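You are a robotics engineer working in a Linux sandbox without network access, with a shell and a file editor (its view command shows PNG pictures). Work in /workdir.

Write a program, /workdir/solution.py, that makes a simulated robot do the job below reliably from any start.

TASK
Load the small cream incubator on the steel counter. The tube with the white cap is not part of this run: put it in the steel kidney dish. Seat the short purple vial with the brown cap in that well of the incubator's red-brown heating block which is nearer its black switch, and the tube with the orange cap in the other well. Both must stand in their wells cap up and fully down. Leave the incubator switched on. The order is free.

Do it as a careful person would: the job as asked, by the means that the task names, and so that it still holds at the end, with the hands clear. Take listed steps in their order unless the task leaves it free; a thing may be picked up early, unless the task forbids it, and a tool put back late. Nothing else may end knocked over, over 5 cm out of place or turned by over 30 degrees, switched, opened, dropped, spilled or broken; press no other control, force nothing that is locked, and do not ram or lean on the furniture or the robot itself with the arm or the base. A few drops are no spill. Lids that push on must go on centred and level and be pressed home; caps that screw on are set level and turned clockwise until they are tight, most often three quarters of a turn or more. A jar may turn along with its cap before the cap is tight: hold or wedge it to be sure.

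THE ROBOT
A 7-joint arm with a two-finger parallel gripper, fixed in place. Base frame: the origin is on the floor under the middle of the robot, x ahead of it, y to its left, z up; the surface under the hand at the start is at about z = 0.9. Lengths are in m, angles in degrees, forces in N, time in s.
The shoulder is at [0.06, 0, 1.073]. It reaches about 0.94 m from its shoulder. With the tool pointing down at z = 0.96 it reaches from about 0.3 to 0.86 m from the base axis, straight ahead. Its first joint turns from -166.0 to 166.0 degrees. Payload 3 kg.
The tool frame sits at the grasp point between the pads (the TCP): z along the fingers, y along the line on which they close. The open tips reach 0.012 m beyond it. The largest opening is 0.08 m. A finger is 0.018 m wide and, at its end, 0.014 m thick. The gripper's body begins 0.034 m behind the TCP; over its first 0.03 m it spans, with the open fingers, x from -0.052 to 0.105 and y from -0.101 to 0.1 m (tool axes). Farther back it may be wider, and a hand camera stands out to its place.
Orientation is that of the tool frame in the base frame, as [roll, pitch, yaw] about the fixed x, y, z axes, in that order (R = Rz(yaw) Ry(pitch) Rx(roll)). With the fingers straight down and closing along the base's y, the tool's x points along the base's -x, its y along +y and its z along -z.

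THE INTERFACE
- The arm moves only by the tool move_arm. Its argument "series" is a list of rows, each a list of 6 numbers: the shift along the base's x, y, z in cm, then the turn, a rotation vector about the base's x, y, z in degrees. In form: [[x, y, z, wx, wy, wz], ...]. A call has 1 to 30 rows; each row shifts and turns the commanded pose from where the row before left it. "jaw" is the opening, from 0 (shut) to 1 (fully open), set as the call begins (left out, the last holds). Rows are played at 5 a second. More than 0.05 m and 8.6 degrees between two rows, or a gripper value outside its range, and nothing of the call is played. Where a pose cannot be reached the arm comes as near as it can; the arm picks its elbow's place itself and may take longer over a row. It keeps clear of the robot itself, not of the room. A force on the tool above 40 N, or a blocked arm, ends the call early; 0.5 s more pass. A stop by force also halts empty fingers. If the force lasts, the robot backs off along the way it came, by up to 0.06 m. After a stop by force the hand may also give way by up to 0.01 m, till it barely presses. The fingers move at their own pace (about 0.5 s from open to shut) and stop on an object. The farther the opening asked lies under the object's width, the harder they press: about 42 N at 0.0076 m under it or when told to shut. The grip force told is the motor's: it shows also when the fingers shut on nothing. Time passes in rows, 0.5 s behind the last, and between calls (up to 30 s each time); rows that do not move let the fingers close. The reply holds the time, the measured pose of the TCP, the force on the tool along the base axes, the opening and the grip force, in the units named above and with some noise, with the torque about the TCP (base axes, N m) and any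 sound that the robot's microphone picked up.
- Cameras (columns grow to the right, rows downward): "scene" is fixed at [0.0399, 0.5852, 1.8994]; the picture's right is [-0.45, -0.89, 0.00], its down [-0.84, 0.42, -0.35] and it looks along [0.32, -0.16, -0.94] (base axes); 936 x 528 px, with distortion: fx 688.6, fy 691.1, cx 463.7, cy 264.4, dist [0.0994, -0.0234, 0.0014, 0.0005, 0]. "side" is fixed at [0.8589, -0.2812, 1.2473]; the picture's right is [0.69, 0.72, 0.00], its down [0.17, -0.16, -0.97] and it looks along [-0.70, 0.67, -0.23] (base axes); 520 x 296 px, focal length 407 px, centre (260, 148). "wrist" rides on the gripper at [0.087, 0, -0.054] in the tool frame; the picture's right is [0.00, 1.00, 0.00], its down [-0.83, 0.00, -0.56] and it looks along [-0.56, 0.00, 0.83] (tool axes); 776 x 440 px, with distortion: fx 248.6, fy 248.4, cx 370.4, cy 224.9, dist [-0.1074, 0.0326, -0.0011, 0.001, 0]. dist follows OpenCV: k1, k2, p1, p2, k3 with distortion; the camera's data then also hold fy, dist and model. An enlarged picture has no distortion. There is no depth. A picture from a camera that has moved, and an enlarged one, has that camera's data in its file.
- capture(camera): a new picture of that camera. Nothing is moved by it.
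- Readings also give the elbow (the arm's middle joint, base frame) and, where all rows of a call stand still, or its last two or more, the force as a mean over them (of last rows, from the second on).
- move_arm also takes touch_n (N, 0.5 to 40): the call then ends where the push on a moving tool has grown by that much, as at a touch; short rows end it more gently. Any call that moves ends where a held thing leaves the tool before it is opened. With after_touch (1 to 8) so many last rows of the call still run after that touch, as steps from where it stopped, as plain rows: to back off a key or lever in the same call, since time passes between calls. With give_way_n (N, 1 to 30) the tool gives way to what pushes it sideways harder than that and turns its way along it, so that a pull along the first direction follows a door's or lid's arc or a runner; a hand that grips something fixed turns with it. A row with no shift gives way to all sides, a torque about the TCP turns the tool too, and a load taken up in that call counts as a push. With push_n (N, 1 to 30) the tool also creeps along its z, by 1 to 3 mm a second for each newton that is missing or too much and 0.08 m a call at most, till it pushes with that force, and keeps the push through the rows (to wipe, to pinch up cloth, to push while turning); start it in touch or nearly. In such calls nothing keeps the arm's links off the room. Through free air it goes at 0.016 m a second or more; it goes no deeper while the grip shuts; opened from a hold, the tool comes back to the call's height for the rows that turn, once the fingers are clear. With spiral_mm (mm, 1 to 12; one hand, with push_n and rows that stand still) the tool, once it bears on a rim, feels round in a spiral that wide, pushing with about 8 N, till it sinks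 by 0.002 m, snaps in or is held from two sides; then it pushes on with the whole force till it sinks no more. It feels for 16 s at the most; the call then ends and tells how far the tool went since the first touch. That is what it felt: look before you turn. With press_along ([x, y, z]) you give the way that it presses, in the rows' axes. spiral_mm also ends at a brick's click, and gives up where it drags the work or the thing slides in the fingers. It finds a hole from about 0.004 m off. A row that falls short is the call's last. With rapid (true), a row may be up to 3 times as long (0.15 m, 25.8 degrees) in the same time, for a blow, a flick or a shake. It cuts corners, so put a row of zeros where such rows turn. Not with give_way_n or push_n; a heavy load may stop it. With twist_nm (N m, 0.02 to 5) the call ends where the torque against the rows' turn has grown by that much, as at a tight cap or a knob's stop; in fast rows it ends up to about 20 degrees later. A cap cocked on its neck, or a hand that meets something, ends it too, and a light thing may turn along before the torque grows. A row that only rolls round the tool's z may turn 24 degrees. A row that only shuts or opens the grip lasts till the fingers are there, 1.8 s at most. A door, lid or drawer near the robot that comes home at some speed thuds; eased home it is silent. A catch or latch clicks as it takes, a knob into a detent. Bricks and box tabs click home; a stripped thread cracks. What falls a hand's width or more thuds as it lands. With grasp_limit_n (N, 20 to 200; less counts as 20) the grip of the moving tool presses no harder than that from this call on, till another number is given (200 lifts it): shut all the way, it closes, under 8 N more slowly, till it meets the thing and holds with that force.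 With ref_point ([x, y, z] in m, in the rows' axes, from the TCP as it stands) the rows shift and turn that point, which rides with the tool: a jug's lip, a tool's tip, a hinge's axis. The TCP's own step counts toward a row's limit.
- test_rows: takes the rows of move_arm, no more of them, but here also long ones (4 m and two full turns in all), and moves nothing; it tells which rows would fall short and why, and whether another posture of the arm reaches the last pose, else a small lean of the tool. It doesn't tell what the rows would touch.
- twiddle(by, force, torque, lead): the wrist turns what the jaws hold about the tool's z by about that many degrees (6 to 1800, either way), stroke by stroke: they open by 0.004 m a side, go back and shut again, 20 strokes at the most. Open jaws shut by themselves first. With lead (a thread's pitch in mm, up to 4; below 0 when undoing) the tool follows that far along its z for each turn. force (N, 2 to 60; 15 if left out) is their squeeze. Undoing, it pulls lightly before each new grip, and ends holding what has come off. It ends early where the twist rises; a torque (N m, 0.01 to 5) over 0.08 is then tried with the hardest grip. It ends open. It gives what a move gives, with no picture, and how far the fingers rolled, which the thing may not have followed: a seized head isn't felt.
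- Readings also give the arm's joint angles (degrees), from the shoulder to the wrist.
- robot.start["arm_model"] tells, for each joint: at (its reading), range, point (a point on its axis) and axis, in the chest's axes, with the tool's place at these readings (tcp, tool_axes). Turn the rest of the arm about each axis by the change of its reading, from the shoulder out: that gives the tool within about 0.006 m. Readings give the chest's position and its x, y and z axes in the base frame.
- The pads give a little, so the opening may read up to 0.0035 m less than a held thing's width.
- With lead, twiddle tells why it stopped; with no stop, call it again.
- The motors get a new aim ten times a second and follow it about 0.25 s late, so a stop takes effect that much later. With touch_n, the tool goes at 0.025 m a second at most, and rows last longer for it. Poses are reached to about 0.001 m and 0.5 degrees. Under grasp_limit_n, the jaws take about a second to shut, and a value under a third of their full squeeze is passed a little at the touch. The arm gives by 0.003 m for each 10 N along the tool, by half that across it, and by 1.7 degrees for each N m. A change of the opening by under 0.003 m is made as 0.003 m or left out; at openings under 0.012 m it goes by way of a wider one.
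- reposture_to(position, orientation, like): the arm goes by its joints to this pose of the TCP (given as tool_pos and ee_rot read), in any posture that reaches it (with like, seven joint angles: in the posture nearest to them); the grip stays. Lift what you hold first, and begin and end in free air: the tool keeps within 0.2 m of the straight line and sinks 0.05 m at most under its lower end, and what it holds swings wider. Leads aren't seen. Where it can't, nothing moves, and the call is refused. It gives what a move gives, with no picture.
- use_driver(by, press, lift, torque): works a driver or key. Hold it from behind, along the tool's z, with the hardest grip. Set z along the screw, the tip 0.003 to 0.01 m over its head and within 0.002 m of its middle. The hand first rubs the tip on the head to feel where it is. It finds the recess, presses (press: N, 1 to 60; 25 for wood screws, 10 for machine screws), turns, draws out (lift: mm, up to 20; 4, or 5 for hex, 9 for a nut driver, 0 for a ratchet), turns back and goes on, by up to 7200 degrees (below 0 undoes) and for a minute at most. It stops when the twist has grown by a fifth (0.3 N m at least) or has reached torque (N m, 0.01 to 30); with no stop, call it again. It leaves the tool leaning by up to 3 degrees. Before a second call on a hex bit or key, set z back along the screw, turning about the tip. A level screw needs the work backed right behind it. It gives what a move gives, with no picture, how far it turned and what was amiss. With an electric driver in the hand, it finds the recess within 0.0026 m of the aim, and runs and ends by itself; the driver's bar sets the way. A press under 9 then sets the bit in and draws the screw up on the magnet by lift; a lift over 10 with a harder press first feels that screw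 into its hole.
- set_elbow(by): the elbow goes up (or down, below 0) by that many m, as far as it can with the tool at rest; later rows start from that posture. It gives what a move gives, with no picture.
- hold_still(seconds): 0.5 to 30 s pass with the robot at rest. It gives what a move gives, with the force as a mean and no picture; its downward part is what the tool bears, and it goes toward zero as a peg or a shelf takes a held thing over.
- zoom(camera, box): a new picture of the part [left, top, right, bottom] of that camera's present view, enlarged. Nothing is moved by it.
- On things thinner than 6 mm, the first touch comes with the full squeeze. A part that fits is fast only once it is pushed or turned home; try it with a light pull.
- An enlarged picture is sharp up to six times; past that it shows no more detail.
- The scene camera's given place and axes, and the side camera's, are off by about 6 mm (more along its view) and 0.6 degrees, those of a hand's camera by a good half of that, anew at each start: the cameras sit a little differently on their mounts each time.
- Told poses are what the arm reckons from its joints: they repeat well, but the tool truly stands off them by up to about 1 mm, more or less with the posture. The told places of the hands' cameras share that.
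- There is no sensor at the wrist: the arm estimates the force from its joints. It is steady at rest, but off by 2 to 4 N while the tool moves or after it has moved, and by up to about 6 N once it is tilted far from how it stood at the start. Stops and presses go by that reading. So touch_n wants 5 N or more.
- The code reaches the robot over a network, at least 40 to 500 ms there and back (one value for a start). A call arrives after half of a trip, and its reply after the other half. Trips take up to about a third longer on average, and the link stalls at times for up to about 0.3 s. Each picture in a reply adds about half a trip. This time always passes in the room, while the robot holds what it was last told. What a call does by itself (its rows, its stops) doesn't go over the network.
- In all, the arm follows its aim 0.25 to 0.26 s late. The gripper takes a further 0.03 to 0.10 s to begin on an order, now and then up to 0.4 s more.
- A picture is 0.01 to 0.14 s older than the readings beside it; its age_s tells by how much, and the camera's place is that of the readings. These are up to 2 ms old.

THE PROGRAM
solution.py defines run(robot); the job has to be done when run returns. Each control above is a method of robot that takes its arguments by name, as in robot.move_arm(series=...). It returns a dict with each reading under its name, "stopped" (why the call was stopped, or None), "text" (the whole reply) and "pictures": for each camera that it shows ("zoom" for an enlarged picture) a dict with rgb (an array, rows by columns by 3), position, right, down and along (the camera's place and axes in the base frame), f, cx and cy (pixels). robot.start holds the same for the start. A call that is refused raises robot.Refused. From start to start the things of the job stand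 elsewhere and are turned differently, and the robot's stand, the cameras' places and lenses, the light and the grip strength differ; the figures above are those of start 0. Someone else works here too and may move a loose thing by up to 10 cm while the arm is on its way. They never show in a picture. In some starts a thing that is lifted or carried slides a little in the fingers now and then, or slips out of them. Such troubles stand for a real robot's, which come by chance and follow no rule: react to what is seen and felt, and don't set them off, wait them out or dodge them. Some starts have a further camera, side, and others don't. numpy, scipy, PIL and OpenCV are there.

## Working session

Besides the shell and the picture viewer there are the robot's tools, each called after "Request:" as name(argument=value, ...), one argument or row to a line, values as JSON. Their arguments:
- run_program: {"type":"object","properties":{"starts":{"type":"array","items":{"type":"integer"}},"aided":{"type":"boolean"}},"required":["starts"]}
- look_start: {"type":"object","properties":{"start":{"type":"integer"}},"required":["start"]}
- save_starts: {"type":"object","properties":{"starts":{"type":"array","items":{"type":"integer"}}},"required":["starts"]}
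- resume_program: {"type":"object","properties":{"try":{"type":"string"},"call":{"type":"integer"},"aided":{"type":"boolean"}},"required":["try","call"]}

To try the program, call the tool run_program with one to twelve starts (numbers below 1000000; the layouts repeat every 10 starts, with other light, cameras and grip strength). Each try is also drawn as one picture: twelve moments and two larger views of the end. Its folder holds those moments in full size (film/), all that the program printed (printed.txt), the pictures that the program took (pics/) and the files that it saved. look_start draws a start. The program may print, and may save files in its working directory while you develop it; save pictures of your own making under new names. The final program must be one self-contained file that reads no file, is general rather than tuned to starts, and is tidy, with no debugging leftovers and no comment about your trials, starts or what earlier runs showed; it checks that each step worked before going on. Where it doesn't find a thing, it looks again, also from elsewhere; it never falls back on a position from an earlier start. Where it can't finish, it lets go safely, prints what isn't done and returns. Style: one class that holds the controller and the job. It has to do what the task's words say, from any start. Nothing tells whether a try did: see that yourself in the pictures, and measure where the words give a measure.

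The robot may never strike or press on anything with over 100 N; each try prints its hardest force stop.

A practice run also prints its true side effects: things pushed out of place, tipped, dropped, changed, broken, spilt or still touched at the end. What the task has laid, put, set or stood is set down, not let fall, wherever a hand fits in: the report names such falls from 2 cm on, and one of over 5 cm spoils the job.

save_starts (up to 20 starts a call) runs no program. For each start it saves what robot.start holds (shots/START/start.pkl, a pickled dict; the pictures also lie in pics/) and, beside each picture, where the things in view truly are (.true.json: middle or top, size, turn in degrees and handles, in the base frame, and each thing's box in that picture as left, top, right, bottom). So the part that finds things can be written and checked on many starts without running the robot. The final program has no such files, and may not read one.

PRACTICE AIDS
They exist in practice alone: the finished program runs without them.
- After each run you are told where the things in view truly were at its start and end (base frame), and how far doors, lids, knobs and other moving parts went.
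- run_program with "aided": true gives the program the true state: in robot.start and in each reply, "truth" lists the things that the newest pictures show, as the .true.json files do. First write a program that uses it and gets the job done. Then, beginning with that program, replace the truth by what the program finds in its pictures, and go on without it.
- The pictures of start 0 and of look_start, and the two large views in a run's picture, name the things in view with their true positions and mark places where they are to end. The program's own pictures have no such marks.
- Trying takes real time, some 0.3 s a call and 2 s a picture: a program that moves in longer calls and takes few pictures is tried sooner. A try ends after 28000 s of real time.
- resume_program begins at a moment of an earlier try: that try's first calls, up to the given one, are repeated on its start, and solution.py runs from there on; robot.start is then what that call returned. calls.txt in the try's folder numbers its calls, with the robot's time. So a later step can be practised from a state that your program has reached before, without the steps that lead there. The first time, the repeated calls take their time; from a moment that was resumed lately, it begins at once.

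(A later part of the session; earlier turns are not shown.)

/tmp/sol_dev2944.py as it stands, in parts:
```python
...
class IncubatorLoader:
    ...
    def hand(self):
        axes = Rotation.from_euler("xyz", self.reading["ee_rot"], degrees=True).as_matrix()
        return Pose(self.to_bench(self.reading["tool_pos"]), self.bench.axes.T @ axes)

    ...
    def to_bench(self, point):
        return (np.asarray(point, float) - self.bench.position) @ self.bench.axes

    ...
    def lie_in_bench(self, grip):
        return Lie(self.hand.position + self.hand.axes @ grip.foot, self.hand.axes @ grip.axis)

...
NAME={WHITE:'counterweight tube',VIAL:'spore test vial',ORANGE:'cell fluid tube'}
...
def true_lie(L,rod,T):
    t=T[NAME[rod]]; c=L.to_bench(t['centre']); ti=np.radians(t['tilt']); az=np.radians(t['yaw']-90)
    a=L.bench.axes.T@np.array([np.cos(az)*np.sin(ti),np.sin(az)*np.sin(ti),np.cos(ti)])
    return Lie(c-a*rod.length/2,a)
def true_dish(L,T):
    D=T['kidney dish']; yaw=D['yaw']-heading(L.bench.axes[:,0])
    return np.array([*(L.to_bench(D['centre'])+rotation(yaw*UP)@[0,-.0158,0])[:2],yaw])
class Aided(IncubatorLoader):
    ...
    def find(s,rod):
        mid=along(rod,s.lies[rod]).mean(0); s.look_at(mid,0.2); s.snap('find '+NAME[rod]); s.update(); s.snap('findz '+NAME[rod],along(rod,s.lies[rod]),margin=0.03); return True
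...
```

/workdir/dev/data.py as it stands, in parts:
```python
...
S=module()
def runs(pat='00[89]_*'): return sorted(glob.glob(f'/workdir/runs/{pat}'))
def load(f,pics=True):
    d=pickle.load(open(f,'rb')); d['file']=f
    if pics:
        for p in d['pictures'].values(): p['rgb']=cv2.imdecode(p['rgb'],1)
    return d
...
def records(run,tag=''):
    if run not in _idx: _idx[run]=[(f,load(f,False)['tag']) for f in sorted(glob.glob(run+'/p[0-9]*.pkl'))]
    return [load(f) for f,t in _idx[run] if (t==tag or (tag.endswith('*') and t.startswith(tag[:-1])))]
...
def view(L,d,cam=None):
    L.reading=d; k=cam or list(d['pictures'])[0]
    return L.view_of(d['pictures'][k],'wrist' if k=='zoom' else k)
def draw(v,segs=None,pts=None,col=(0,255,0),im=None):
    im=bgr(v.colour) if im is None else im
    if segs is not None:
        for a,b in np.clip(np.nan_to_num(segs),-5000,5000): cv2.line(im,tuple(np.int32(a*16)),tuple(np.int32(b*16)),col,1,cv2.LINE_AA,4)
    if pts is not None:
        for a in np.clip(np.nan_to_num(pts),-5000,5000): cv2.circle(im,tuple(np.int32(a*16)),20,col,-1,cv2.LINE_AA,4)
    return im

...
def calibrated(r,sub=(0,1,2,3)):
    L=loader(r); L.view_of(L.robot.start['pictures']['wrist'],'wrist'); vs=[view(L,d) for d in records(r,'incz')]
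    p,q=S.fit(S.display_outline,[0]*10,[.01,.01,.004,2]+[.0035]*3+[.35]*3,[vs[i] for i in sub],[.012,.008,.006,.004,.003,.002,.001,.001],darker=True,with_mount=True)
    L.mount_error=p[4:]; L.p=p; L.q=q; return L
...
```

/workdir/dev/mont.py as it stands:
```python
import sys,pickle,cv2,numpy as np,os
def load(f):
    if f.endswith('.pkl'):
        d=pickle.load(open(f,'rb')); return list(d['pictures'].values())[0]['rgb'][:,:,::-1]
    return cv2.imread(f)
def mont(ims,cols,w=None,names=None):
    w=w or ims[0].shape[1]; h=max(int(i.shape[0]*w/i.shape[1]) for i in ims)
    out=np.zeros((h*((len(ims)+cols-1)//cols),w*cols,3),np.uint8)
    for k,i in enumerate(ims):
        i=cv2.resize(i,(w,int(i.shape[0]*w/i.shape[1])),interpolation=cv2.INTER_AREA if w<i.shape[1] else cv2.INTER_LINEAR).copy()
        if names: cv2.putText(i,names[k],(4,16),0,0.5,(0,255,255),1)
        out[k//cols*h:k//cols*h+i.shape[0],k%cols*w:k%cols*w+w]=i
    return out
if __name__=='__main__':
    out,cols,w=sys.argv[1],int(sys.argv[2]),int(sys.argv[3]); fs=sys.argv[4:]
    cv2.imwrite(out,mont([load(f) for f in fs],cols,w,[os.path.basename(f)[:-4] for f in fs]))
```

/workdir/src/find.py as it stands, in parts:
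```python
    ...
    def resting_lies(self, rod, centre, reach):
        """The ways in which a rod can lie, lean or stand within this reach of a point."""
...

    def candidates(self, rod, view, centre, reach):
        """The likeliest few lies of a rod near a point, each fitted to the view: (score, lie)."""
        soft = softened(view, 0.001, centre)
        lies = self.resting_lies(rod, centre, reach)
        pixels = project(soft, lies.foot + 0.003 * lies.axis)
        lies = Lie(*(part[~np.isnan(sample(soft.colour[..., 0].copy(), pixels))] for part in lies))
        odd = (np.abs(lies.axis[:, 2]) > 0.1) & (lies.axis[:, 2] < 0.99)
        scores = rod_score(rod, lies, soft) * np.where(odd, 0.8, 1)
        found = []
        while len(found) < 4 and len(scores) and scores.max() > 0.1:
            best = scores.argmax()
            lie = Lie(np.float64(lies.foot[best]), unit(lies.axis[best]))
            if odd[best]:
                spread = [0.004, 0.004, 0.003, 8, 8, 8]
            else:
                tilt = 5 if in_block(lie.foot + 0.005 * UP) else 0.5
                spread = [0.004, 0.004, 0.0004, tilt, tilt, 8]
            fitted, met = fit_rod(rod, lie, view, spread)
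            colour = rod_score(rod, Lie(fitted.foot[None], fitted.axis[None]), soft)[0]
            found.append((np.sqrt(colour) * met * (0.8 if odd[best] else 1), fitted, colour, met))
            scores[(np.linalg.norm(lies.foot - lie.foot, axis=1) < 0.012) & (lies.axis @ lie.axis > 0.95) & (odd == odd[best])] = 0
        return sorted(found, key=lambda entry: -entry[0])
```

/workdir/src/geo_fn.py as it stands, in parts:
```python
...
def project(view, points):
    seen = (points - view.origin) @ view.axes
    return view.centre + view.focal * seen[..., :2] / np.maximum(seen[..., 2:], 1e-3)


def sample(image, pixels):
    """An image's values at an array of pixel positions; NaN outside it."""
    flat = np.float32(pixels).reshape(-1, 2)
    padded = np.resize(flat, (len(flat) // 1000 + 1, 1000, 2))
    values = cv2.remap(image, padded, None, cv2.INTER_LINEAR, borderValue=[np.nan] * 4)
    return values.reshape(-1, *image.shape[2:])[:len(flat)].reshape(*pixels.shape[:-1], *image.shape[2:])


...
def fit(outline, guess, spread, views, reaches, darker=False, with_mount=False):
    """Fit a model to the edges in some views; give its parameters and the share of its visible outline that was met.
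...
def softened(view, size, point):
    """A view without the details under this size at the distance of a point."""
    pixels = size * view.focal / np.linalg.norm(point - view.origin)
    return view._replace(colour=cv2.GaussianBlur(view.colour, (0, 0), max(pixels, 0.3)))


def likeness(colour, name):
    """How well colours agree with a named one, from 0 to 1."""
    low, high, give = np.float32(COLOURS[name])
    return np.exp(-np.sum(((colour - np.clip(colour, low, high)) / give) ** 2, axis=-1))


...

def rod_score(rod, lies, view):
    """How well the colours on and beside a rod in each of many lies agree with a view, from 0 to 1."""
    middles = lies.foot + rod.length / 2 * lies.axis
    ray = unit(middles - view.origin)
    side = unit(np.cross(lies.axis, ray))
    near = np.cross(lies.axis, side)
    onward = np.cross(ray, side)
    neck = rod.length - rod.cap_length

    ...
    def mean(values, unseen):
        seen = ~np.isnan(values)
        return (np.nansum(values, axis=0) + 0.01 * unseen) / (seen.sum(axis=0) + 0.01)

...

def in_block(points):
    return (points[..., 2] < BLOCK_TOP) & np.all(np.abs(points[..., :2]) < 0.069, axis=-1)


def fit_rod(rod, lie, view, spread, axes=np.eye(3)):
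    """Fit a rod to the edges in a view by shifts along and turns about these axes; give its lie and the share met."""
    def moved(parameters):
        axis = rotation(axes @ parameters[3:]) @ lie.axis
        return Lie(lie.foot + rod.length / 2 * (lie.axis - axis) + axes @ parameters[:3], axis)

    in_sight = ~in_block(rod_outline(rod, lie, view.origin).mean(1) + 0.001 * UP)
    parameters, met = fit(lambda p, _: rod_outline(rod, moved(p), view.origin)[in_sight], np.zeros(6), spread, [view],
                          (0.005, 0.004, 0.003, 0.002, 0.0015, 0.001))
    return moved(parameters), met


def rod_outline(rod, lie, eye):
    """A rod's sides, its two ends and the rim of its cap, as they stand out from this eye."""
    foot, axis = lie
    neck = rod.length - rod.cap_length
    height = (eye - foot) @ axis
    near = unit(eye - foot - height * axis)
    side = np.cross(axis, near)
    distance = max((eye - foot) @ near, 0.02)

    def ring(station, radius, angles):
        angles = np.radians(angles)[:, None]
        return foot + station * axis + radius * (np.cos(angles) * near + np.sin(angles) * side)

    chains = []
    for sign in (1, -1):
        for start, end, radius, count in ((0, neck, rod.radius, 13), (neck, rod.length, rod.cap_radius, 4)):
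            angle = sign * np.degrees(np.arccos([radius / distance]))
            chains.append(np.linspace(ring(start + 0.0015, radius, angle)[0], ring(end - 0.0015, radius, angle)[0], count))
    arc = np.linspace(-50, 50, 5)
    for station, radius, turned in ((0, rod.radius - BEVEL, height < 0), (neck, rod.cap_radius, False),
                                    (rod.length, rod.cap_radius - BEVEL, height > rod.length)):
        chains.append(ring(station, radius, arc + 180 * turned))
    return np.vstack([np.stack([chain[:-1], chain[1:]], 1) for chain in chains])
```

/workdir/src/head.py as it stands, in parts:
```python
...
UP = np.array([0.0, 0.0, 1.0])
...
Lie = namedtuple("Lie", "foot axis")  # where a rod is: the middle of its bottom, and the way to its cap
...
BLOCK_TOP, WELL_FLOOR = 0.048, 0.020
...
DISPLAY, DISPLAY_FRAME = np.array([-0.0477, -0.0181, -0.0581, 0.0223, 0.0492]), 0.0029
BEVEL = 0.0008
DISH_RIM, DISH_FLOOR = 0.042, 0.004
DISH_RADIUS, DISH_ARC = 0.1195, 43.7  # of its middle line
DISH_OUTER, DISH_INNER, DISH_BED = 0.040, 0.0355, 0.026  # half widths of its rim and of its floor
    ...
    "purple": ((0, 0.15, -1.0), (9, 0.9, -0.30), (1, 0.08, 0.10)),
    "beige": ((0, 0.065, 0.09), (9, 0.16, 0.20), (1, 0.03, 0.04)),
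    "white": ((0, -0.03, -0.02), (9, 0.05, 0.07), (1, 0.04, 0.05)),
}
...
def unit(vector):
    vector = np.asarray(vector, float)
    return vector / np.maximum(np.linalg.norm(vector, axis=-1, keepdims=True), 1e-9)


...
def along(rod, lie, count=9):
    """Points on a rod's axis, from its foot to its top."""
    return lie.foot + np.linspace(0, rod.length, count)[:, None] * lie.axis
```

View /workdir/v/a.png

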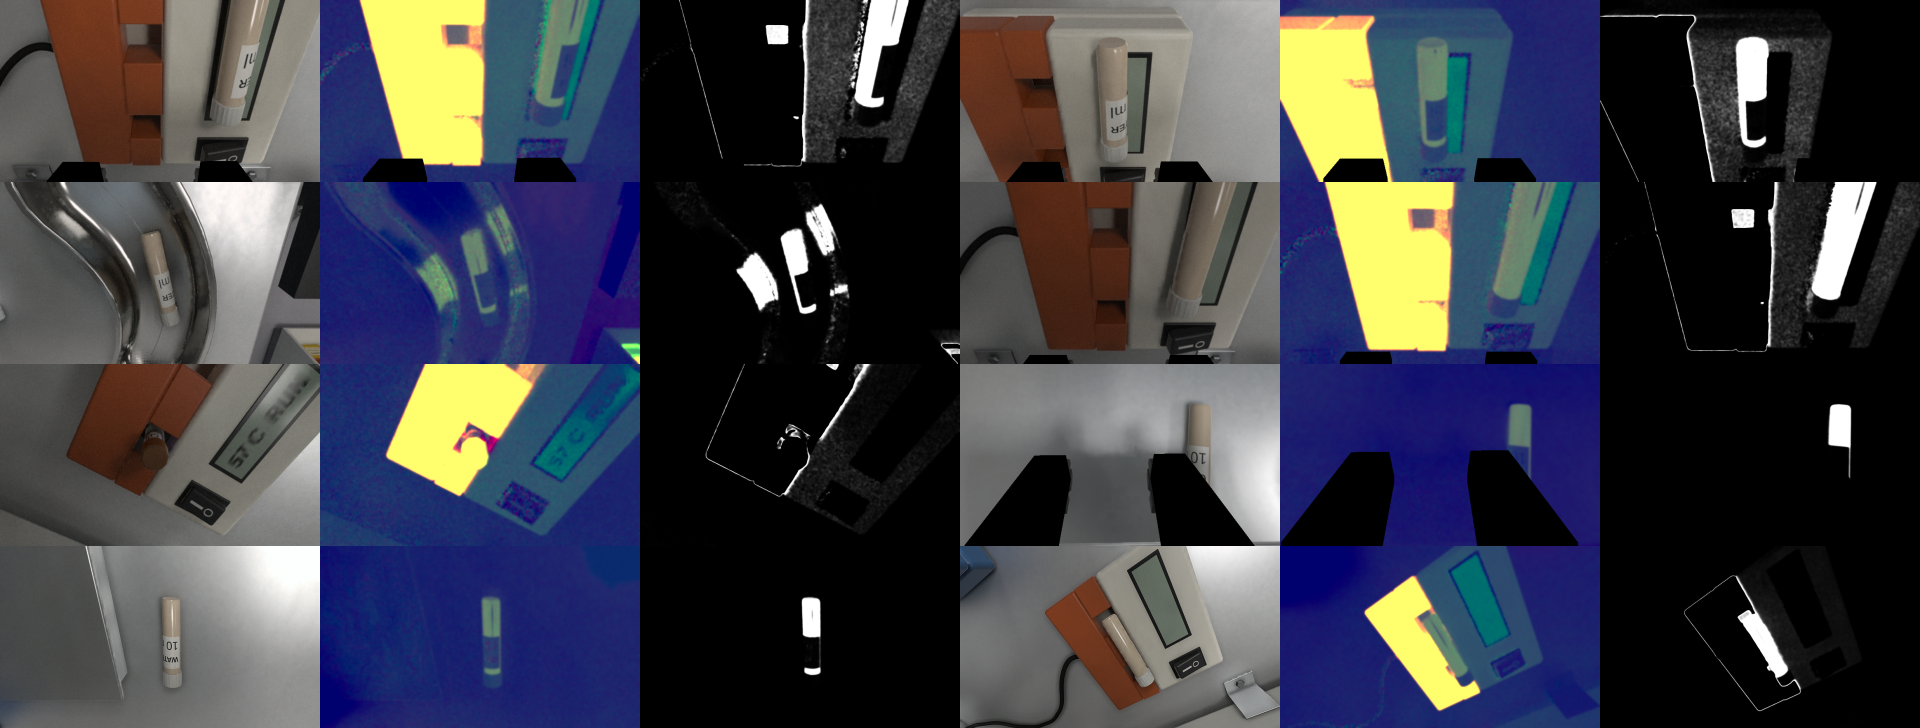

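```bash
cd /workdir && python - <<'E'
p='src/geo_fn.py'; s=open(p).read()
a=s.index('def rod_score')
s=s[:a]+'''def in_block(points):
    return (points[..., 2] < BLOCK_TOP) & np.all(np.abs(points[..., :2]) < 0.069, axis=-1)


def rod_outline(rod, lie, eye):
    """A rod's outline from an eye, for one lie or many, as segments: see FOOT_EDGES and the like for their order."""
    foot, axis = (np.asarray(part)[..., None, None, :] for part in lie)
    height = np.sum((eye - foot) * axis, axis=-1, keepdims=True)
    near = unit(eye - foot - height * axis)
    side = np.cross(axis, near)
    neck = rod.length - rod.cap_length

    def pairs(values):
        return np.stack([values[:-1], values[1:]], 1)[..., None]

    def flanks(start, end, radius, count):
        stations = pairs(np.linspace(start + 0.0015, end - 0.0015, count + 1))
        return [foot + stations * axis + radius * side, foot + stations[:, ::-1] * axis - radius * side]

    def arc(station, radius, way, far_side):
        angles = pairs(way * np.radians(np.linspace(-50, 50, 5)))
        return foot + station * axis + radius * (np.where(far_side, -1, 1) * np.cos(angles) * near + np.sin(angles) * side)

    return np.concatenate([
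        arc(0, rod.radius - BEVEL, 1, height < 0), *flanks(0, 0.45 * neck, rod.radius, 5),
        *flanks(0.45 * neck, neck, rod.radius, 6), arc(neck, rod.cap_radius, -1, False),
        *flanks(neck, rod.length, rod.cap_radius, 3), arc(rod.length, rod.cap_radius - BEVEL, -1, height > rod.length)], -3)


def rod_score(rod, lies, view, margin, unseen):
    """How well the colours this far inside and outside a rod's outline suit it, from 0 to 1, for each of many lies.

    What is out of the picture or behind a finger counts as `unseen`.
    """
    outline = rod_outline(rod, lies, view.origin)
    middles = outline.mean(-2)
    outward = margin * unit(np.cross(middles - view.origin, outline[..., 1, :] - outline[..., 0, :]))
    inside, outside = (sample(view.colour, project(view, middles + sign * outward)) for sign in (-1, 1))
    difference = np.sum(((inside - outside) * np.float32([1, 2, 2])) ** 2, axis=-1)
    edge = difference / (difference + 0.08 ** 2) * (1 - 0.7 * likeness(outside, rod.body))
    body = likeness(inside, rod.body)
    body_or_label = np.maximum(body, 0.8 * likeness(inside, "white"))
    sunk = in_block(middles + 0.002 * UP)
    score = 1.0
    for part, suits in ((FOOT_EDGES, body), (LABEL_EDGES, body_or_label), (CAP_EDGES, likeness(inside, rod.cap)),
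                        (NECK_EDGES, body_or_label * likeness(outside, rod.cap))):
        values = np.where(sunk, 0.6, np.nan_to_num(suits * edge, nan=unseen))[..., part]
        score = score * values.mean(-1) ** 0.25
    return score


def shifted(rod, lies, steps, axes):
    """Lies moved by steps: shifts along these axes, then turns about them through the rod's middle."""
    turns = Rotation.from_rotvec((steps[..., 3:] @ axes.T).reshape(-1, 3), degrees=True)
    axis = turns.apply(np.broadcast_to(lies.axis, steps[..., 3:].shape).reshape(-1, 3).copy()).reshape(steps[..., 3:].shape)
    return Lie(lies.foot + rod.length / 2 * (lies.axis - axis) + steps[..., :3] @ axes.T, axis)


def match_rod(rod, lies, spreads, odds, view, unseen=0.1, axes=np.eye(3)):
    """Of many lies, each with its freedom to move and its odds, find the one that suits a view best: (score, lie)."""
    soft = softened(view, 0.0004, lies.foot.mean(0))
    scores = odds * rod_score(rod, lies, soft, 0.004, unseen)
    chosen = []
    while len(chosen) < 12 and scores.max() > 0:
        best = scores.argmax()
        chosen.append(best)
        scores[(np.linalg.norm(lies.foot - lies.foot[best], axis=1) < 0.007)
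               & (lies.axis @ lies.axis[best] > 0.96) & (odds == odds[best])] = 0
    if not chosen:
        return 0.0, None
    seeds, spreads, odds = Lie(lies.foot[chosen, None], lies.axis[chosen, None]), spreads[chosen, None], odds[chosen, None]
    steps, rows = np.zeros((len(chosen), 1, 6)), np.arange(len(chosen))
    noise = np.random.default_rng(0)
    for margin in (0.003, 0.0025, 0.002, 0.0015, 0.0012, 0.001, 0.001):
        trials = steps + spreads * margin / 0.005 * noise.normal(size=(80, 6)) * np.linspace(0, 1.5, 80)[:, None]
        scores = odds * rod_score(rod, shifted(rod, seeds, trials, axes), soft, margin, unseen)
        best = np.argmax(scores - 0.01 * np.sum((trials / spreads) ** 2, axis=-1), axis=1)
        steps, scores = trials[rows, best, None], scores[rows, best]
    best = scores.argmax()
    return scores[best], Lie(*(part[best, 0] for part in shifted(rod, seeds, steps, axes))), spreads[best, 0]


def fit_rod(rod, lie, view, spread, axes=np.eye(3)):
    """Bring a rod's lie onto the edges close by in a view."""
    in_sight = ~in_block(rod_outline(rod, lie, view.origin).mean(1) + 0.002 * UP)
    steps, _ = fit(lambda steps, _: rod_outline(rod, shifted(rod, lie, steps, axes), view.origin)[in_sight],
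                   np.zeros(6), spread, [view], (0.0015, 0.001, 0.001))
    return shifted(rod, lie, steps, axes)
'''
open(p,'w').write(s)
p='src/head.py'; s=open(p).read()
s=s.replace("BEVEL = 0.0008\n","BEVEL = 0.0008\nFOOT_EDGES, LABEL_EDGES, NECK_EDGES, CAP_EDGES = slice(0, 14), slice(14, 26), slice(26, 30), slice(30, 40)\n")
s=s.replace('"beige": ((0, 0.065, 0.09), (9, 0.16, 0.20), (1, 0.03, 0.04))','"beige": ((4.1, 0.065, 0.09), (9, 0.18, 0.22), (0.4, 0.03, 0.04))')
s=s.replace('"white": ((0, -0.03, -0.02), (9, 0.05, 0.07), (1, 0.04, 0.05))','"white": ((4.1, -0.03, -0.03), (9, 0.06, 0.06), (0.5, 0.06, 0.05))')
open(p,'w').write(s)
p='src/find.py'; s=open(p).read()
a=s.index('    def candidates')
s=s[:a]+'''    def locate(self, rod, view, centre, reach):
        """The resting lie of a rod near a point that suits a view best: (score, lie)."""
        lies = self.resting_lies(rod, centre, reach)
        in_well = in_block(lies.foot + rod.length / 4 * lies.axis)
        low_part = lies.foot + rod.length / 6 * lies.axis
        colour = sample(softened(view, 0.001, centre).colour, project(view, low_part + rod.radius * unit(view.origin - low_part)))
        kept = in_well | (likeness(colour, rod.body) > 0.3)
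        if not kept.any():
            return 0.0, None
        lies, in_well = Lie(lies.foot[kept], lies.axis[kept]), in_well[kept]
        upright = lies.axis[:, 2] > 0.99
        usual = upright | (np.abs(lies.axis[:, 2]) < 0.1)
        spreads = np.where(usual[:, None], [0.003, 0.003, 0.0002, 0.3, 0.3, 6], [0.003, 0.003, 0.002, 6, 6, 6])
        spreads[in_well & upright] = 0.002, 0.002, 0.0002, 4, 4, 1
        score, lie, spread = match_rod(rod, lies, spreads, np.where(usual, 1, 0.8), view)
        return score, lie and fit_rod(rod, lie, view, spread)

'''
open(p,'w').write(s)
E
sed -i 's/return 0.0, None$/return 0.0, None, None/' src/geo_fn.py
cat > dev/t3.py <<'E'
from data import *
import time,warnings; warnings.simplefilter('ignore')
def err(rod,l,t):
    if l is None: return 999
    a=S.along(rod,l,2); b=S.along(rod,t,2); e=np.linalg.norm(a-b,axis=1).max(); f=np.linalg.norm(a-b[::-1],axis=1).max()
    return 1000*min(e,f)
def job(r):
    L=calibrated(r); rows=[]
    for rod in S.RODS:
        for tag in ('findz ','spot '):
            ds=records(r,tag+S.NAME[rod])
            for d in (ds if len(ds)<4 else ds[:2]+ds[-2:]):
                v=view(L,d); T=d['truth']; L.dish=S.true_dish(L,T); t=S.true_lie(L,rod,T); t0=time.time(); c=S.along(rod,t).mean(0)+[.011,-.007,0]
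                s,l=L.locate(rod,v,c,.05); dt=time.time()-t0
                fs=[]
                for o in S.RODS:
                    if o is not rod:
                        so,lo=L.locate(o,v,c,.05)
                        fs.append(so if err(o,lo,S.true_lie(L,o,T))>8 else 0)
                kind='well' if .015<t.foot[2]<.025 else 'stand' if t.axis[2]>.9 else 'lie'
                rows.append((f'{rod.cap} {tag}{kind}',r[-2:]+'/'+d['file'][-7:-4],s,err(rod,l,t),max(fs),dt))
    return rows
if __name__=='__main__':
    import multiprocessing as mp; cv2.setNumThreads(1)
    with mp.get_context('fork').Pool(2) as P: rows=sum(P.map(job,runs()),[])
    for k in sorted({r[0] for r in rows}):
        a=np.array([r[2:] for r in rows if r[0]==k]); print(f'{k:20s} n{len(a):2d} score med {np.median(a[:,0]):.2f} min {a[:,0].min():.2f} err med {np.median(a[:,1]):.1f} false max {a[:,2].max():.2f} {a[:,3].mean():.1f}s', [f'{r[1]} s{r[2]:.2f} e{r[3]:.0f} f{r[4]:.2f}' for r in rows if r[0]==k and (r[2]<.55 or r[3]>(6 if 'well' in k else 2.6) or r[4]>.5)])
E
export OMP_NUM_THREADS=1 OPENBLAS_NUM_THREADS=1; time python dev/t3.py
```

```text
brown findz lie      n 3 score med 0.87 min 0.78 err med 0.9 false max 0.38 0.3s []
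brown findz stand    n13 score med 0.35 min 0.18 err med 1.0 false max 0.43 0.2s ['t9/025 s0.36 e1 f0.19', '20/025 s0.19 e0 f0.26', '21/025 s0.35 e2 f0.27', '22/025 s0.28 e2 f0.25', '23/035 s0.32 e1 f0.43', '24/027 s0.36 e2 f0.19', '24/030 s0.22 e1 f0.20', '25/026 s0.38 e1 f0.18', '26/025 s0.24 e0 f0.25', '27/025 s0.41 e1 f0.20', '28/036 s0.18 e1 f0.18']
brown findz well     n 9 score med 0.47 min 0.42 err med 3.1 false max 0.39 0.2s ['20/030 s0.47 e1 f0.35', '21/030 s0.49 e3 f0.39', '22/030 s0.52 e2 f0.37', '23/040 s0.45 e4 f0.29', '24/035 s0.50 e4 f0.36', '25/031 s0.44 e2 f0.35', '27/030 s0.45 e6 f0.36', '28/041 s0.42 e3 f0.32']
brown spot lie       n 3 score med 0.83 min 0.00 err med 1.3 false max 0.22 0.2s ['26/030 s0.00 e999 f0.18']
brown spot stand     n14 score med 0.73 min 0.56 err med 1.1 false max 0.33 0.3s []
orange findz lie     n19 score med 0.92 min 0.76 err med 0.9 false max 0.63 0.3s ['t9/036 s0.92 e0 f0.52', '20/032 s0.96 e1 f0.62', '22/038 s0.89 e2 f0.55', '22/061 s0.76 e1 f0.51', '23/042 s0.94 e1 f0.54', '24/037 s0.94 e2 f0.54', '25/033 s0.94 e1 f0.57', '26/071 s0.84 e1 f0.50', '26/100 s0.86 e1 f0.52', '26/105 s0.85 e0 f0.51', '27/032 s0.95 e1 f0.52', '28/043 s0.94 e1 f0.63', '28/049 s0.87 e1 f0.53', '28/063 s0.89 e2 f0.55']
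orange findz well    n 8 score med 0.75 min 0.66 err med 4.4 false max 0.52 0.3s ['t9/041 s0.82 e6 f0.30', '23/047 s0.66 e4 f0.52']
orange spot lie      n20 score med 0.94 min 0.24 err med 1.3 false max 0.58 0.3s ['20/033 s0.96 e2 f0.53', '22/033 s0.24 e3 f0.22', '22/052 s0.92 e1 f0.53', '24/038 s0.96 e2 f0.50', '25/034 s0.96 e1 f0.53', '28/044 s0.96 e2 f0.55', '28/050 s0.87 e1 f0.53', '28/055 s0.92 e2 f0.58', '28/064 s0.95 e2 f0.55']
white findz lie      n22 score med 0.83 min 0.78 err med 1.1 false max 0.67 0.3s ['t9/014 s0.94 e1 f0.67', '20/014 s0.83 e1 f0.66', '21/014 s0.83 e1 f0.67', '22/014 s0.82 e1 f0.63', '23/014 s0.79 e1 f0.66', '24/014 s0.78 e2 f0.64', '25/014 s0.82 e1 f0.65', '26/014 s0.81 e0 f0.65', '27/014 s0.84 e1 f0.63', '28/014 s0.83 e1 f0.65']
white spot lie       n13 score med 0.85 min 0.73 err med 1.1 false max 0.48 0.3s ['23/015 s0.77 e3 f0.48']
real	0m54.925s
user	1m32.417s
sys	0m0.566s
```

```bash
cd /workdir && python - <<'E'
p='src/geo_fn.py'; s=open(p).read()
s=s.replace('''def rod_score(''','''def covered(rod, lie, outline, eye):
    """Which segments of a rod's outline are down in the block or behind its own cap."""
    middles = outline.mean(-2)
    cap = (lie.foot + (rod.length - rod.cap_length + 0.003) * lie.axis - eye)[..., None, :]
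    behind = np.linalg.norm(np.cross(cap, unit(middles - eye)), axis=-1) < rod.cap_radius
    behind[..., NECK_EDGES.start:] = False
    return behind | in_block(middles + 0.002 * UP)


def rod_score(''')
s=s.replace("    sunk = in_block(middles + 0.002 * UP)\n","    hidden = covered(rod, lies, outline, view.origin)\n").replace("np.where(sunk, 0.6","np.where(hidden, 0.6")
s=s.replace("in_sight = ~in_block(rod_outline(rod, lie, view.origin).mean(1) + 0.002 * UP)","in_sight = ~covered(rod, lie, rod_outline(rod, lie, view.origin), view.origin)")
open(p,'w').write(s)
E
cat >> src/find.py <<'E'
    def locate_held(self, view):
        """The lie of the held rod that suits a view best, among those it may have slid to: (score, lie)."""
        rod, expected = self.held, self.lie_in_bench(self.grip)
        steps = np.array([(x, 0, z, 0, turn, 0) for x in np.arange(-0.024, 0.025, 0.003)
                          for z in np.arange(-0.024, 0.025, 0.003) for turn in range(-48, 49, 6)])
        lies = shifted(rod, expected, steps, self.hand.axes)
        off_pads = np.linalg.norm(np.cross(self.hand.position + 0.003 * self.hand.axes[:, 2] - lies.foot, lies.axis), axis=1)
        odds = np.where(off_pads > 0.016, 0, np.where(np.abs(steps).max(1) < 1e-6, 1, 0.9))
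        spreads = np.tile([0.002, 0.0005, 0.002, 0.5, 3, 0.5], (len(steps), 1))
        score, lie, spread = match_rod(rod, lies, spreads, odds, view, 0.6, self.hand.axes)
        return score, lie and fit_rod(rod, lie, view, spread, self.hand.axes)

E
cat > dev/t4.py <<'E'
from data import *
import time,warnings; warnings.simplefilter('ignore')
def job(r):
    L=calibrated(r); rows=[]
    for rod in S.RODS:
        ds=records(r,'grip '+S.NAME[rod])
        for d in ds[:5]:
            v=view(L,d); L.held=rod; L.grip=S.Lie(*d['state']['grip']); t=d['truth'][S.NAME[rod]]
            if r[-2:]=='22' and rod is S.ORANGE or r[-2:]=='26' and rod is not S.WHITE: continue
            s,l=L.locate_held(v); x=L.lie_in_bench(L.grip); H=L.hand.axes
            f=lambda l:(np.array([*((l.foot+rod.length/2*l.axis-L.to_bench(t['centre']))@H*1000),np.degrees(np.arccos(abs(l.axis[2])))-t['tilt']])).round(1)
            rows.append(f"{r[-2:]}/{d['file'][-7:-4]} {rod.cap:6s} t{t['tilt']:2d} s{s:.2f} prior {f(x)} est {f(l)}")
    return rows
if __name__=='__main__':
    import multiprocessing as mp; cv2.setNumThreads(1)
    with mp.get_context('fork').Pool(2) as P: print('\n'.join(sorted(sum(P.map(job,runs()),[]),key=lambda s:s[7:12])))
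E
export OMP_NUM_THREADS=1 OPENBLAS_NUM_THREADS=1; python dev/t3.py | cut -c1-330 | grep brown;  python dev/t4.py
```

```text
brown findz lie      n 3 score med 0.87 min 0.78 err med 0.9 false max 0.38 0.3s []
brown findz stand    n13 score med 0.47 min 0.26 err med 1.2 false max 0.43 0.3s ['t9/025 s0.46 e1 f0.19', '20/025 s0.37 e0 f0.27', '21/025 s0.48 e2 f0.30', '22/025 s0.46 e2 f0.28', '23/035 s0.47 e1 f0.43', '24/027 s0.48 e1 f0.19', '24/030 s0.38 e1 f0.26', '25/026 s0.50 e1 f0.20', '26/025 s0.30 e0 f0.23', '27/025 s0.51 e1 f0.22'
brown findz well     n 9 score med 0.58 min 0.50 err med 2.6 false max 0.43 0.2s ['23/040 s0.53 e3 f0.30', '25/031 s0.52 e3 f0.35', '27/030 s0.54 e3 f0.36', '28/041 s0.50 e3 f0.32']
brown spot lie       n 3 score med 0.86 min 0.00 err med 1.3 false max 0.27 0.2s ['26/030 s0.00 e999 f0.18']
brown spot stand     n14 score med 0.76 min 0.59 err med 1.1 false max 0.33 0.3s []
t9/027 brown  t 0 s0.89 prior [ 0.3 -0.1  0.4  0.4] est [-0.6  0.6  0.2  0.7]
t9/028 brown  t 0 s0.82 prior [ 0.6 -0.5  0.1  0. ] est [-0.7  0.7  0.6  1.2]
20/027 brown  t 0 s0.79 prior [ 0.5  0.1 -0.4  0.1] est [-0.5 -0.2  0.8  0.9]
20/028 brown  t 0 s0.81 prior [-0.9  0.1 -0.2  0.2] est [-0.4  0.   0.4  1. ]
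21/027 brown  t 0 s0.77 prior [-0.9  0.   0.3  0.1] est [-0.9 -0.1  1.9  0.7]
21/028 brown  t 0 s0.66 prior [ 0.3 -0.2 -0.2  0.1] est [ -0.9  -0.4 -10.4  42.2]
22/027 brown  t 1 s0.86 prior [-0.  -0.  -0.2 -0.6] est [-0.7 -0.   2.   0.3]
22/028 brown  t 1 s0.79 prior [-1.  -0.4  0.1 -0.6] est [-1.3  0.1  2.2  1. ]
23/037 brown  t 0 s0.69 prior [ 0.  -0.4  0.   0.1] est [ 0.5 -0.4  2.6  0.8]
23/038 brown  t 0 s0.69 prior [ 0.6 -0.3 -0.1  0.1] est [ 1.4 -0.4  2.2  0.8]
24/032 brown  t 0 s0.91 prior [ 0.  -0.2 -0.6  0.1] est [-1.8 -0.5  0.6  0.8]
24/033 brown  t 0 s0.85 prior [ 0.5 -0.3 -0.6  0.2] est [-1.7 -0.7 -0.1  1.3]
25/028 brown  t 0 s0.80 prior [ 0.3  0.2 -0.8  0.3] est [-0.2  0.5  0.7  0.5]
25/029 brown  t 0 s0.81 prior [-0.3 -0.3  0.7  0.1] est [0.  0.1 1.5 0.8]
27/027 brown  t 0 s0.86 prior [ 0.1 -0.2  0.5  0.3] est [-0.4  0.2  1.3  0.8]
27/028 brown  t 0 s0.85 prior [-0.7 -0.6 -0.4  0. ] est [-0.3  0.2  1.4  0.9]
28/030 brown  t 0 s0.91 prior [-0.8 -0.8  0.1  0.4] est [-1.6 -0.7  1.3  1. ]
28/034 brown  t 0 s0.91 prior [-0.  -0.8 -0.1  0.1] est [-1.2 -0.7  1.3  1. ]
28/038 brown  t 0 s0.91 prior [-0.3 -0.5  0.3  0. ] est [-0.9 -0.5  1.1  0.9]
28/039 brown  t 0 s0.88 prior [ 1.3 -0.2 -0.7  0.3] est [ 0.3 -0.2  0.9  1.6]
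t9/034 orange t90 s0.82 prior [-0.3 -0.2 -0.7 -0.2] est [ 0.   0.2  0.7 -0.1]
t9/038 orange t90 s0.82 prior [-0.4  0.4  0.2 -0. ] est [ 0.2  1.   0.2 -0.2]
t9/039 orange t 0 s0.78 prior [-0.1 -0.8  0.4  0. ] est [-0.2 -0.   0.3  0.1]
20/034 orange t90 s0.80 prior [ 0.7 -0.1 -0.5 -0.2] est [-0.1 -0.4  0.7 -0.2]
20/035 orange t 0 s0.76 prior [-0.6  0.5 -0.1  0.2] est [-0.6  0.1  0.4  0.4]
21/034 orange t90 s0.82 prior [ 0.2 -0.1  0.5 -0.1] est [-0.7 -0.1  2.  -0.7]
21/035 orange t 0 s0.80 prior [-0.1  0.3  0.   0.1] est [-0.6  0.3  2.4  0.4]
23/044 orange t90 s0.82 prior [-0.4  0.   0.1 -0.1] est [ 0.2  0.6  2.  -0.4]
23/045 orange t 0 s0.83 prior [ 1.2 -0.7 -0.7  0.2] est [ 1.2 -0.6  1.6  0.4]
24/039 orange t90 s0.82 prior [-0.9 -1.   0.1 -0.1] est [-1.3 -1.5  0.4 -0.4]
24/040 orange t 1 s0.78 prior [-1.3  0.6  0.4 -0.8] est [-2.   0.2  1.2 -0.1]
25/035 orange t90 s0.80 prior [ 0.1  0.1  0.4 -0.1] est [ 0.3  1.2  0.7 -1.2]
25/036 orange t10 s0.52 prior [ 4.7 -1.  -8.2 -9.6] est [ 15.2  -1.8 -26.3  -6. ]
25/037 orange t20 s0.50 prior [ -0.3  -0.8   0.3 -19.7] est [  2.5  -1.1 -22.   -1.4]
25/038 orange t 2 s0.66 prior [ 0.3 -1.3  0.4 -1.7] est [-0.   0.2  0.9 -0. ]
25/039 orange t 4 s0.58 prior [-0.7 -0.7 -0.3 -3.9] est [-0.2  0.1  0.1  1.1]
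27/034 orange t90 s0.83 prior [-0.   0.5 -0.3 -0.1] est [-0.8  1.1  0.8 -0.5]
27/035 orange t 0 s0.81 prior [ 0.5 -0.8 -0.4  0.4] est [-0.3  0.3  0.5  0.1]
28/045 orange t88 s0.84 prior [-0.   0.4 -0.7  1.6] est [1.2 0.6 0.  1.6]
28/046 orange t 8 s0.71 prior [ 3.  -0.5 -5.8 -7.9] est [-1.8 -0.6  0.5  0.1]
28/047 orange t16 s0.58 prior [  0.7  -0.6  -0.1 -15.7] est [-1.5 -0.3  0.7 -2.2]
28/051 orange t90 s0.56 prior [-0.1  0.4  0.9  0. ] est [  8.5   0.3 -14.8 -27.6]
28/052 orange t90 s0.56 prior [-0.2 -0.3 -0.1 -0.2] est [  5.6  -0.4 -13.7 -26.9]
t9/016 white  t90 s0.72 prior [ 0.1 -0.5 -0.2 -0.2] est [ 0.3  0.3 -0.9 -0.3]
t9/018 white  t90 s0.75 prior [-0.2  0.   0.1 -0.1] est [-1.   0.8 -0.2 -0.7]
20/016 white  t90 s0.72 prior [-0.2  0.2 -0.1 -0.2] est [ 0.5 -0.2 -0.4 -0.4]
20/018 white  t91 s0.69 prior [-0.2  0.3 -0.4 -1.3] est [-0.9  0.   0.7 -1.5]
21/016 white  t90 s0.74 prior [ 0.5 -0.1  0.1 -0.4] est [-0.3 -0.2  0.9 -0.2]
21/018 white  t90 s0.72 prior [ 0.9 -0.2 -0.1 -0.1] est [ 0.6 -0.1  1.  -0. ]
22/016 white  t90 s0.72 prior [ 0.1  0.3  1.1 -0.3] est [-0.3  0.2  0.7 -0.3]
22/018 white  t90 s0.73 prior [ 1.3  0.1  0.4 -0. ] est [ 0.8 -0.3  1.  -0.3]
23/016 white  t90 s0.67 prior [ 0.8 -0.2 -0.4 -0.4] est [ 2.  -0.   0.7 -0.2]
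24/018 white  t90 s0.58 prior [ 0.2 -0.8 -0.  -0.4] est [ -8.9  -1.2  -6.5 -33.3]
24/020 white  t90 s0.62 prior [-0.4 -1.3 -0.7 -0.1] est [ 17.   -1.2 -10.9 -46.6]
25/017 white  t90 s0.71 prior [ 0.1 -0.4  0.1  0. ] est [ 1.7  0.2 -0.5 -0.2]
25/019 white  t90 s0.73 prior [-0.1  0.2  1.3 -0.2] est [ 1.2  0.5  0.1 -0.7]
26/016 white  t90 s0.71 prior [ 0.2  0.4  0.2 -0.1] est [ 0.2  0.5  0.5 -0.3]
26/018 white  t90 s0.69 prior [-0.5  0.1  0.4  0. ] est [-0.1  0.4  1.4 -1.5]
27/016 white  t90 s0.72 prior [ 0.3 -0.  -0.1  0. ] est [ 0.6  0.4 -0.2 -0. ]
27/018 white  t90 s0.74 prior [ 0.7  0.4 -0.2 -0.1] est [ 0.6  0.7  0.1 -0.4]
28/016 white  t90 s0.71 prior [ 0.2 -0.9  0.4 -0.1] est [ 0.8 -0.8 -0.4 -0.4]
28/018 white  t90 s0.70 prior [ 0.  -0.5  0.8 -0.1] est [-0.2 -0.2  0.5 -1. ]
```

```bash
cd /workdir && cat > dev/m5.py <<'E'
from data import *
import warnings; warnings.simplefilter('ignore')
ims=[];names=[]
for n,k,rod in (('21',28,S.VIAL),('21',27,S.VIAL),('25',36,S.ORANGE),('25',37,S.ORANGE),('25',39,S.ORANGE),('28',47,S.ORANGE),('28',51,S.ORANGE),('24',18,S.WHITE),('24',20,S.WHITE)):
    r=f'/workdir/runs/009_start{n}'; L=calibrated(r); d=load(f'{r}/p{k:03d}.pkl'); v=view(L,d); L.held=rod; L.grip=S.Lie(*d['state']['grip'])
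    s,l=L.locate_held(v)
    im=draw(v,S.project(v,S.rod_outline(rod,L.lie_in_bench(L.grip),v.origin)),col=(255,0,0))
    ims.append(draw(v,S.project(v,S.rod_outline(rod,l,v.origin)),im=im)); names.append(f'{n} {k}')
cv2.imwrite('v/a.png',mont(ims,3,620,names))
E
python dev/m5.py
```

```text
(no output)
```

View /workdir/v/a.png

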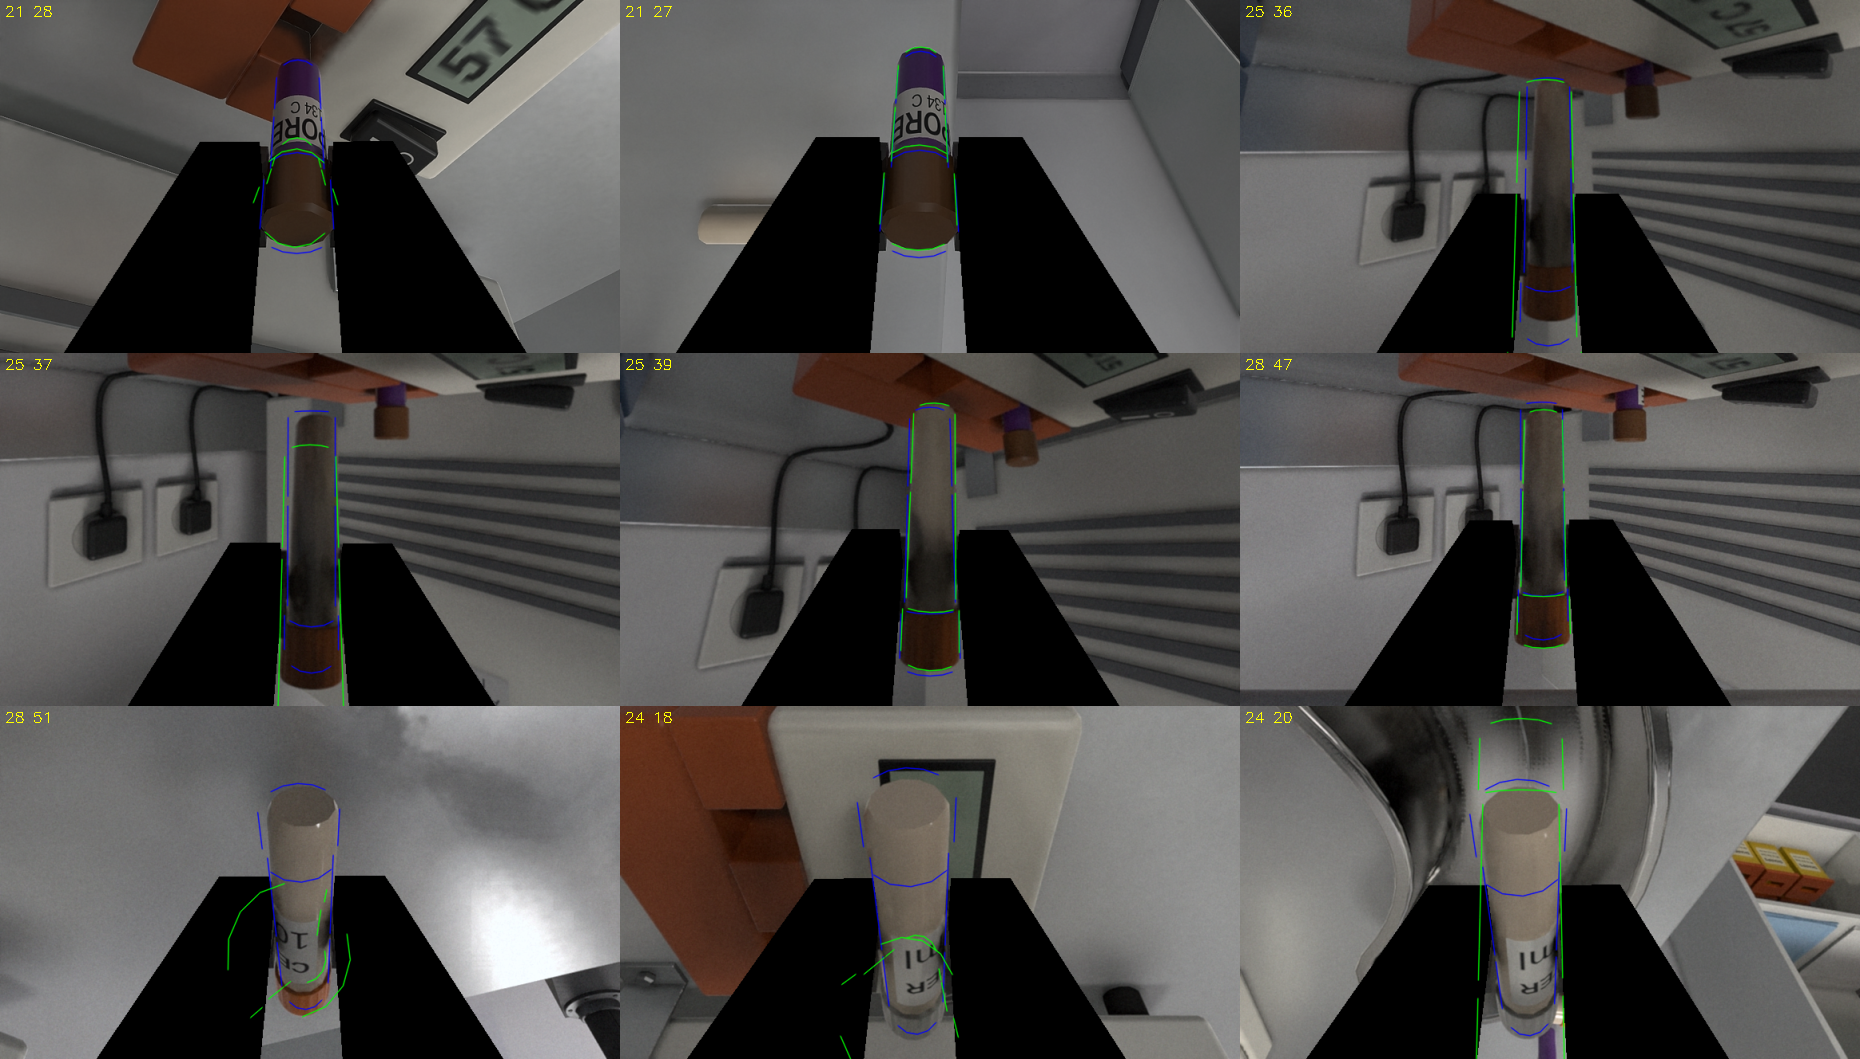

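```bash
cd /workdir && python - <<'E'
p='src/geo_fn.py'; s=open(p).read()
s=s.replace('''    """Which segments of a rod's outline are down in the block or behind its own cap."""''','''    """Which segments of a rod's outline are down in the block, and which behind its own cap."""''')
s=s.replace("return behind | in_block(middles + 0.002 * UP)","return in_block(middles + 0.002 * UP), behind")
s=s.replace("hidden = covered(","sunk, behind = covered(")
s=s.replace("np.where(hidden, 0.6, np.nan_to_num(suits * edge, nan=unseen))[..., part]","np.select([sunk, behind], [0.6, 0.35], np.nan_to_num(suits * edge, nan=unseen))[..., part]")
s=s.replace("in_sight = ~covered(rod, lie, rod_outline(rod, lie, view.origin), view.origin)","in_sight = ~np.any(covered(rod, lie, rod_outline(rod, lie, view.origin), view.origin), axis=0)")
open(p,'w').write(s)
p='src/find.py'; s=open(p).read()
s=s.replace("        score, lie, spread = match_rod(rod, lies, spreads, odds, view, 0.6, self.hand.axes)","        out_of_shade = view._replace(colour=view.colour + np.float32([1, 0, 0]))\n        score, lie, spread = match_rod(rod, lies, spreads, odds, out_of_shade, 0.3, self.hand.axes)")
open(p,'w').write(s)
p='dev/t4.py'; s=open(p).read()
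s=s.replace("            s,l=L.locate_held(v)","            if (r[-2:],d['file'][-7:-4]) in (('28','051'),('28','052'),('24','018'),('24','020')): g=L.grip; L.grip=S.Lie(g.foot+rod.length*g.axis,-g.axis)\n            s,l=L.locate_held(v)")
s=s.replace("""rows.append(f"{r[-2:]}""","""rows.append((np.abs(f(l)).max()>2.2 or s<.6)*'!'+f"{r[-2:]}""").replace("print('\\n'.join(sorted(sum(P.map(job,runs()),[]),key=lambda s:s[7:12])))","print('\\n'.join(x for x in sum(P.map(job,runs()),[]) if x[0]=='!'))")
open(p,'w').write(s)
E
export OMP_NUM_THREADS=1 OPENBLAS_NUM_THREADS=1; python dev/t4.py; cat > /tmp/x.py <<'E'
import sys; sys.path.insert(0,'/workdir/dev')
from data import *
for n,k in (('25',37),('28',47),('20',35)):
    r=f'/workdir/runs/009_start{n}'; L=calibrated(r); d=load(f'{r}/p{k:03d}.pkl'); v=view(L,d); rod=S.ORANGE; L.held=rod; L.grip=S.Lie(*d['state']['grip'])
    s,l=L.locate_held(v); print(S.sample(cv2.GaussianBlur(v.colour,(0,0),3),S.project(v,S.along(rod,l,11))).T)
E
python /tmp/x.py
```

```text
[[3.83 3.86 3.86 3.89 3.95 3.91 3.7  3.48 3.53 3.32 3.22]
 [0.15 0.14 0.12 0.1  0.07 0.06 0.06 0.07 0.08 0.51 0.46]
 [0.16 0.16 0.14 0.12 0.11 0.08 0.07 0.1  0.1  0.43 0.37]]
[[4.22 4.2  4.24 4.23 4.23 4.19 3.98 3.85 3.75 3.49 3.32]
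 [0.14 0.12 0.11 0.1  0.08 0.07 0.09 0.1  0.1  0.47 0.41]
 [0.14 0.14 0.13 0.12 0.11 0.08 0.07 0.11 0.09 0.34 0.25]]
[[4.42 4.4  4.33 4.27 4.2  4.17 4.06 3.98 3.95 3.52 3.47]
 [0.11 0.09 0.08 0.07 0.07 0.09 0.07 0.07 0.08 0.53 0.51]
 [0.15 0.14 0.12 0.11 0.12 0.11 0.11 0.11 0.1  0.5  0.5 ]]multiprocessing.pool.RemoteTraceback: 
"""
Traceback (most recent call last):
  File "/workdir/dev/t4.py", line 13, in job
    rows.append((np.abs(f(l)).max()>2.2 or s<.6)*'!'+f"{r[-2:]}/{d['file'][-7:-4]} {rod.cap:6s} t{t['tilt']:2d} s{s:.2f} prior {f(x)} est {f(l)}")
                ~~~~~~~~~~~~~~~~~~~~~~~~~~~~~~~~^~~~
TypeError: can't multiply sequence by non-int of type 'numpy.bool'
"""

The above exception was the direct cause of the following exception:

Traceback (most recent call last):
  File "/workdir/dev/t4.py", line 17, in <module>
    with mp.get_context('fork').Pool(2) as P: print('\n'.join(x for x in sum(P.map(job,runs()),[]) if x[0]=='!'))
                                                                             ~~~~~^^^^^^^^^^^^
TypeError: can't multiply sequence by non-int of type 'numpy.bool'
```

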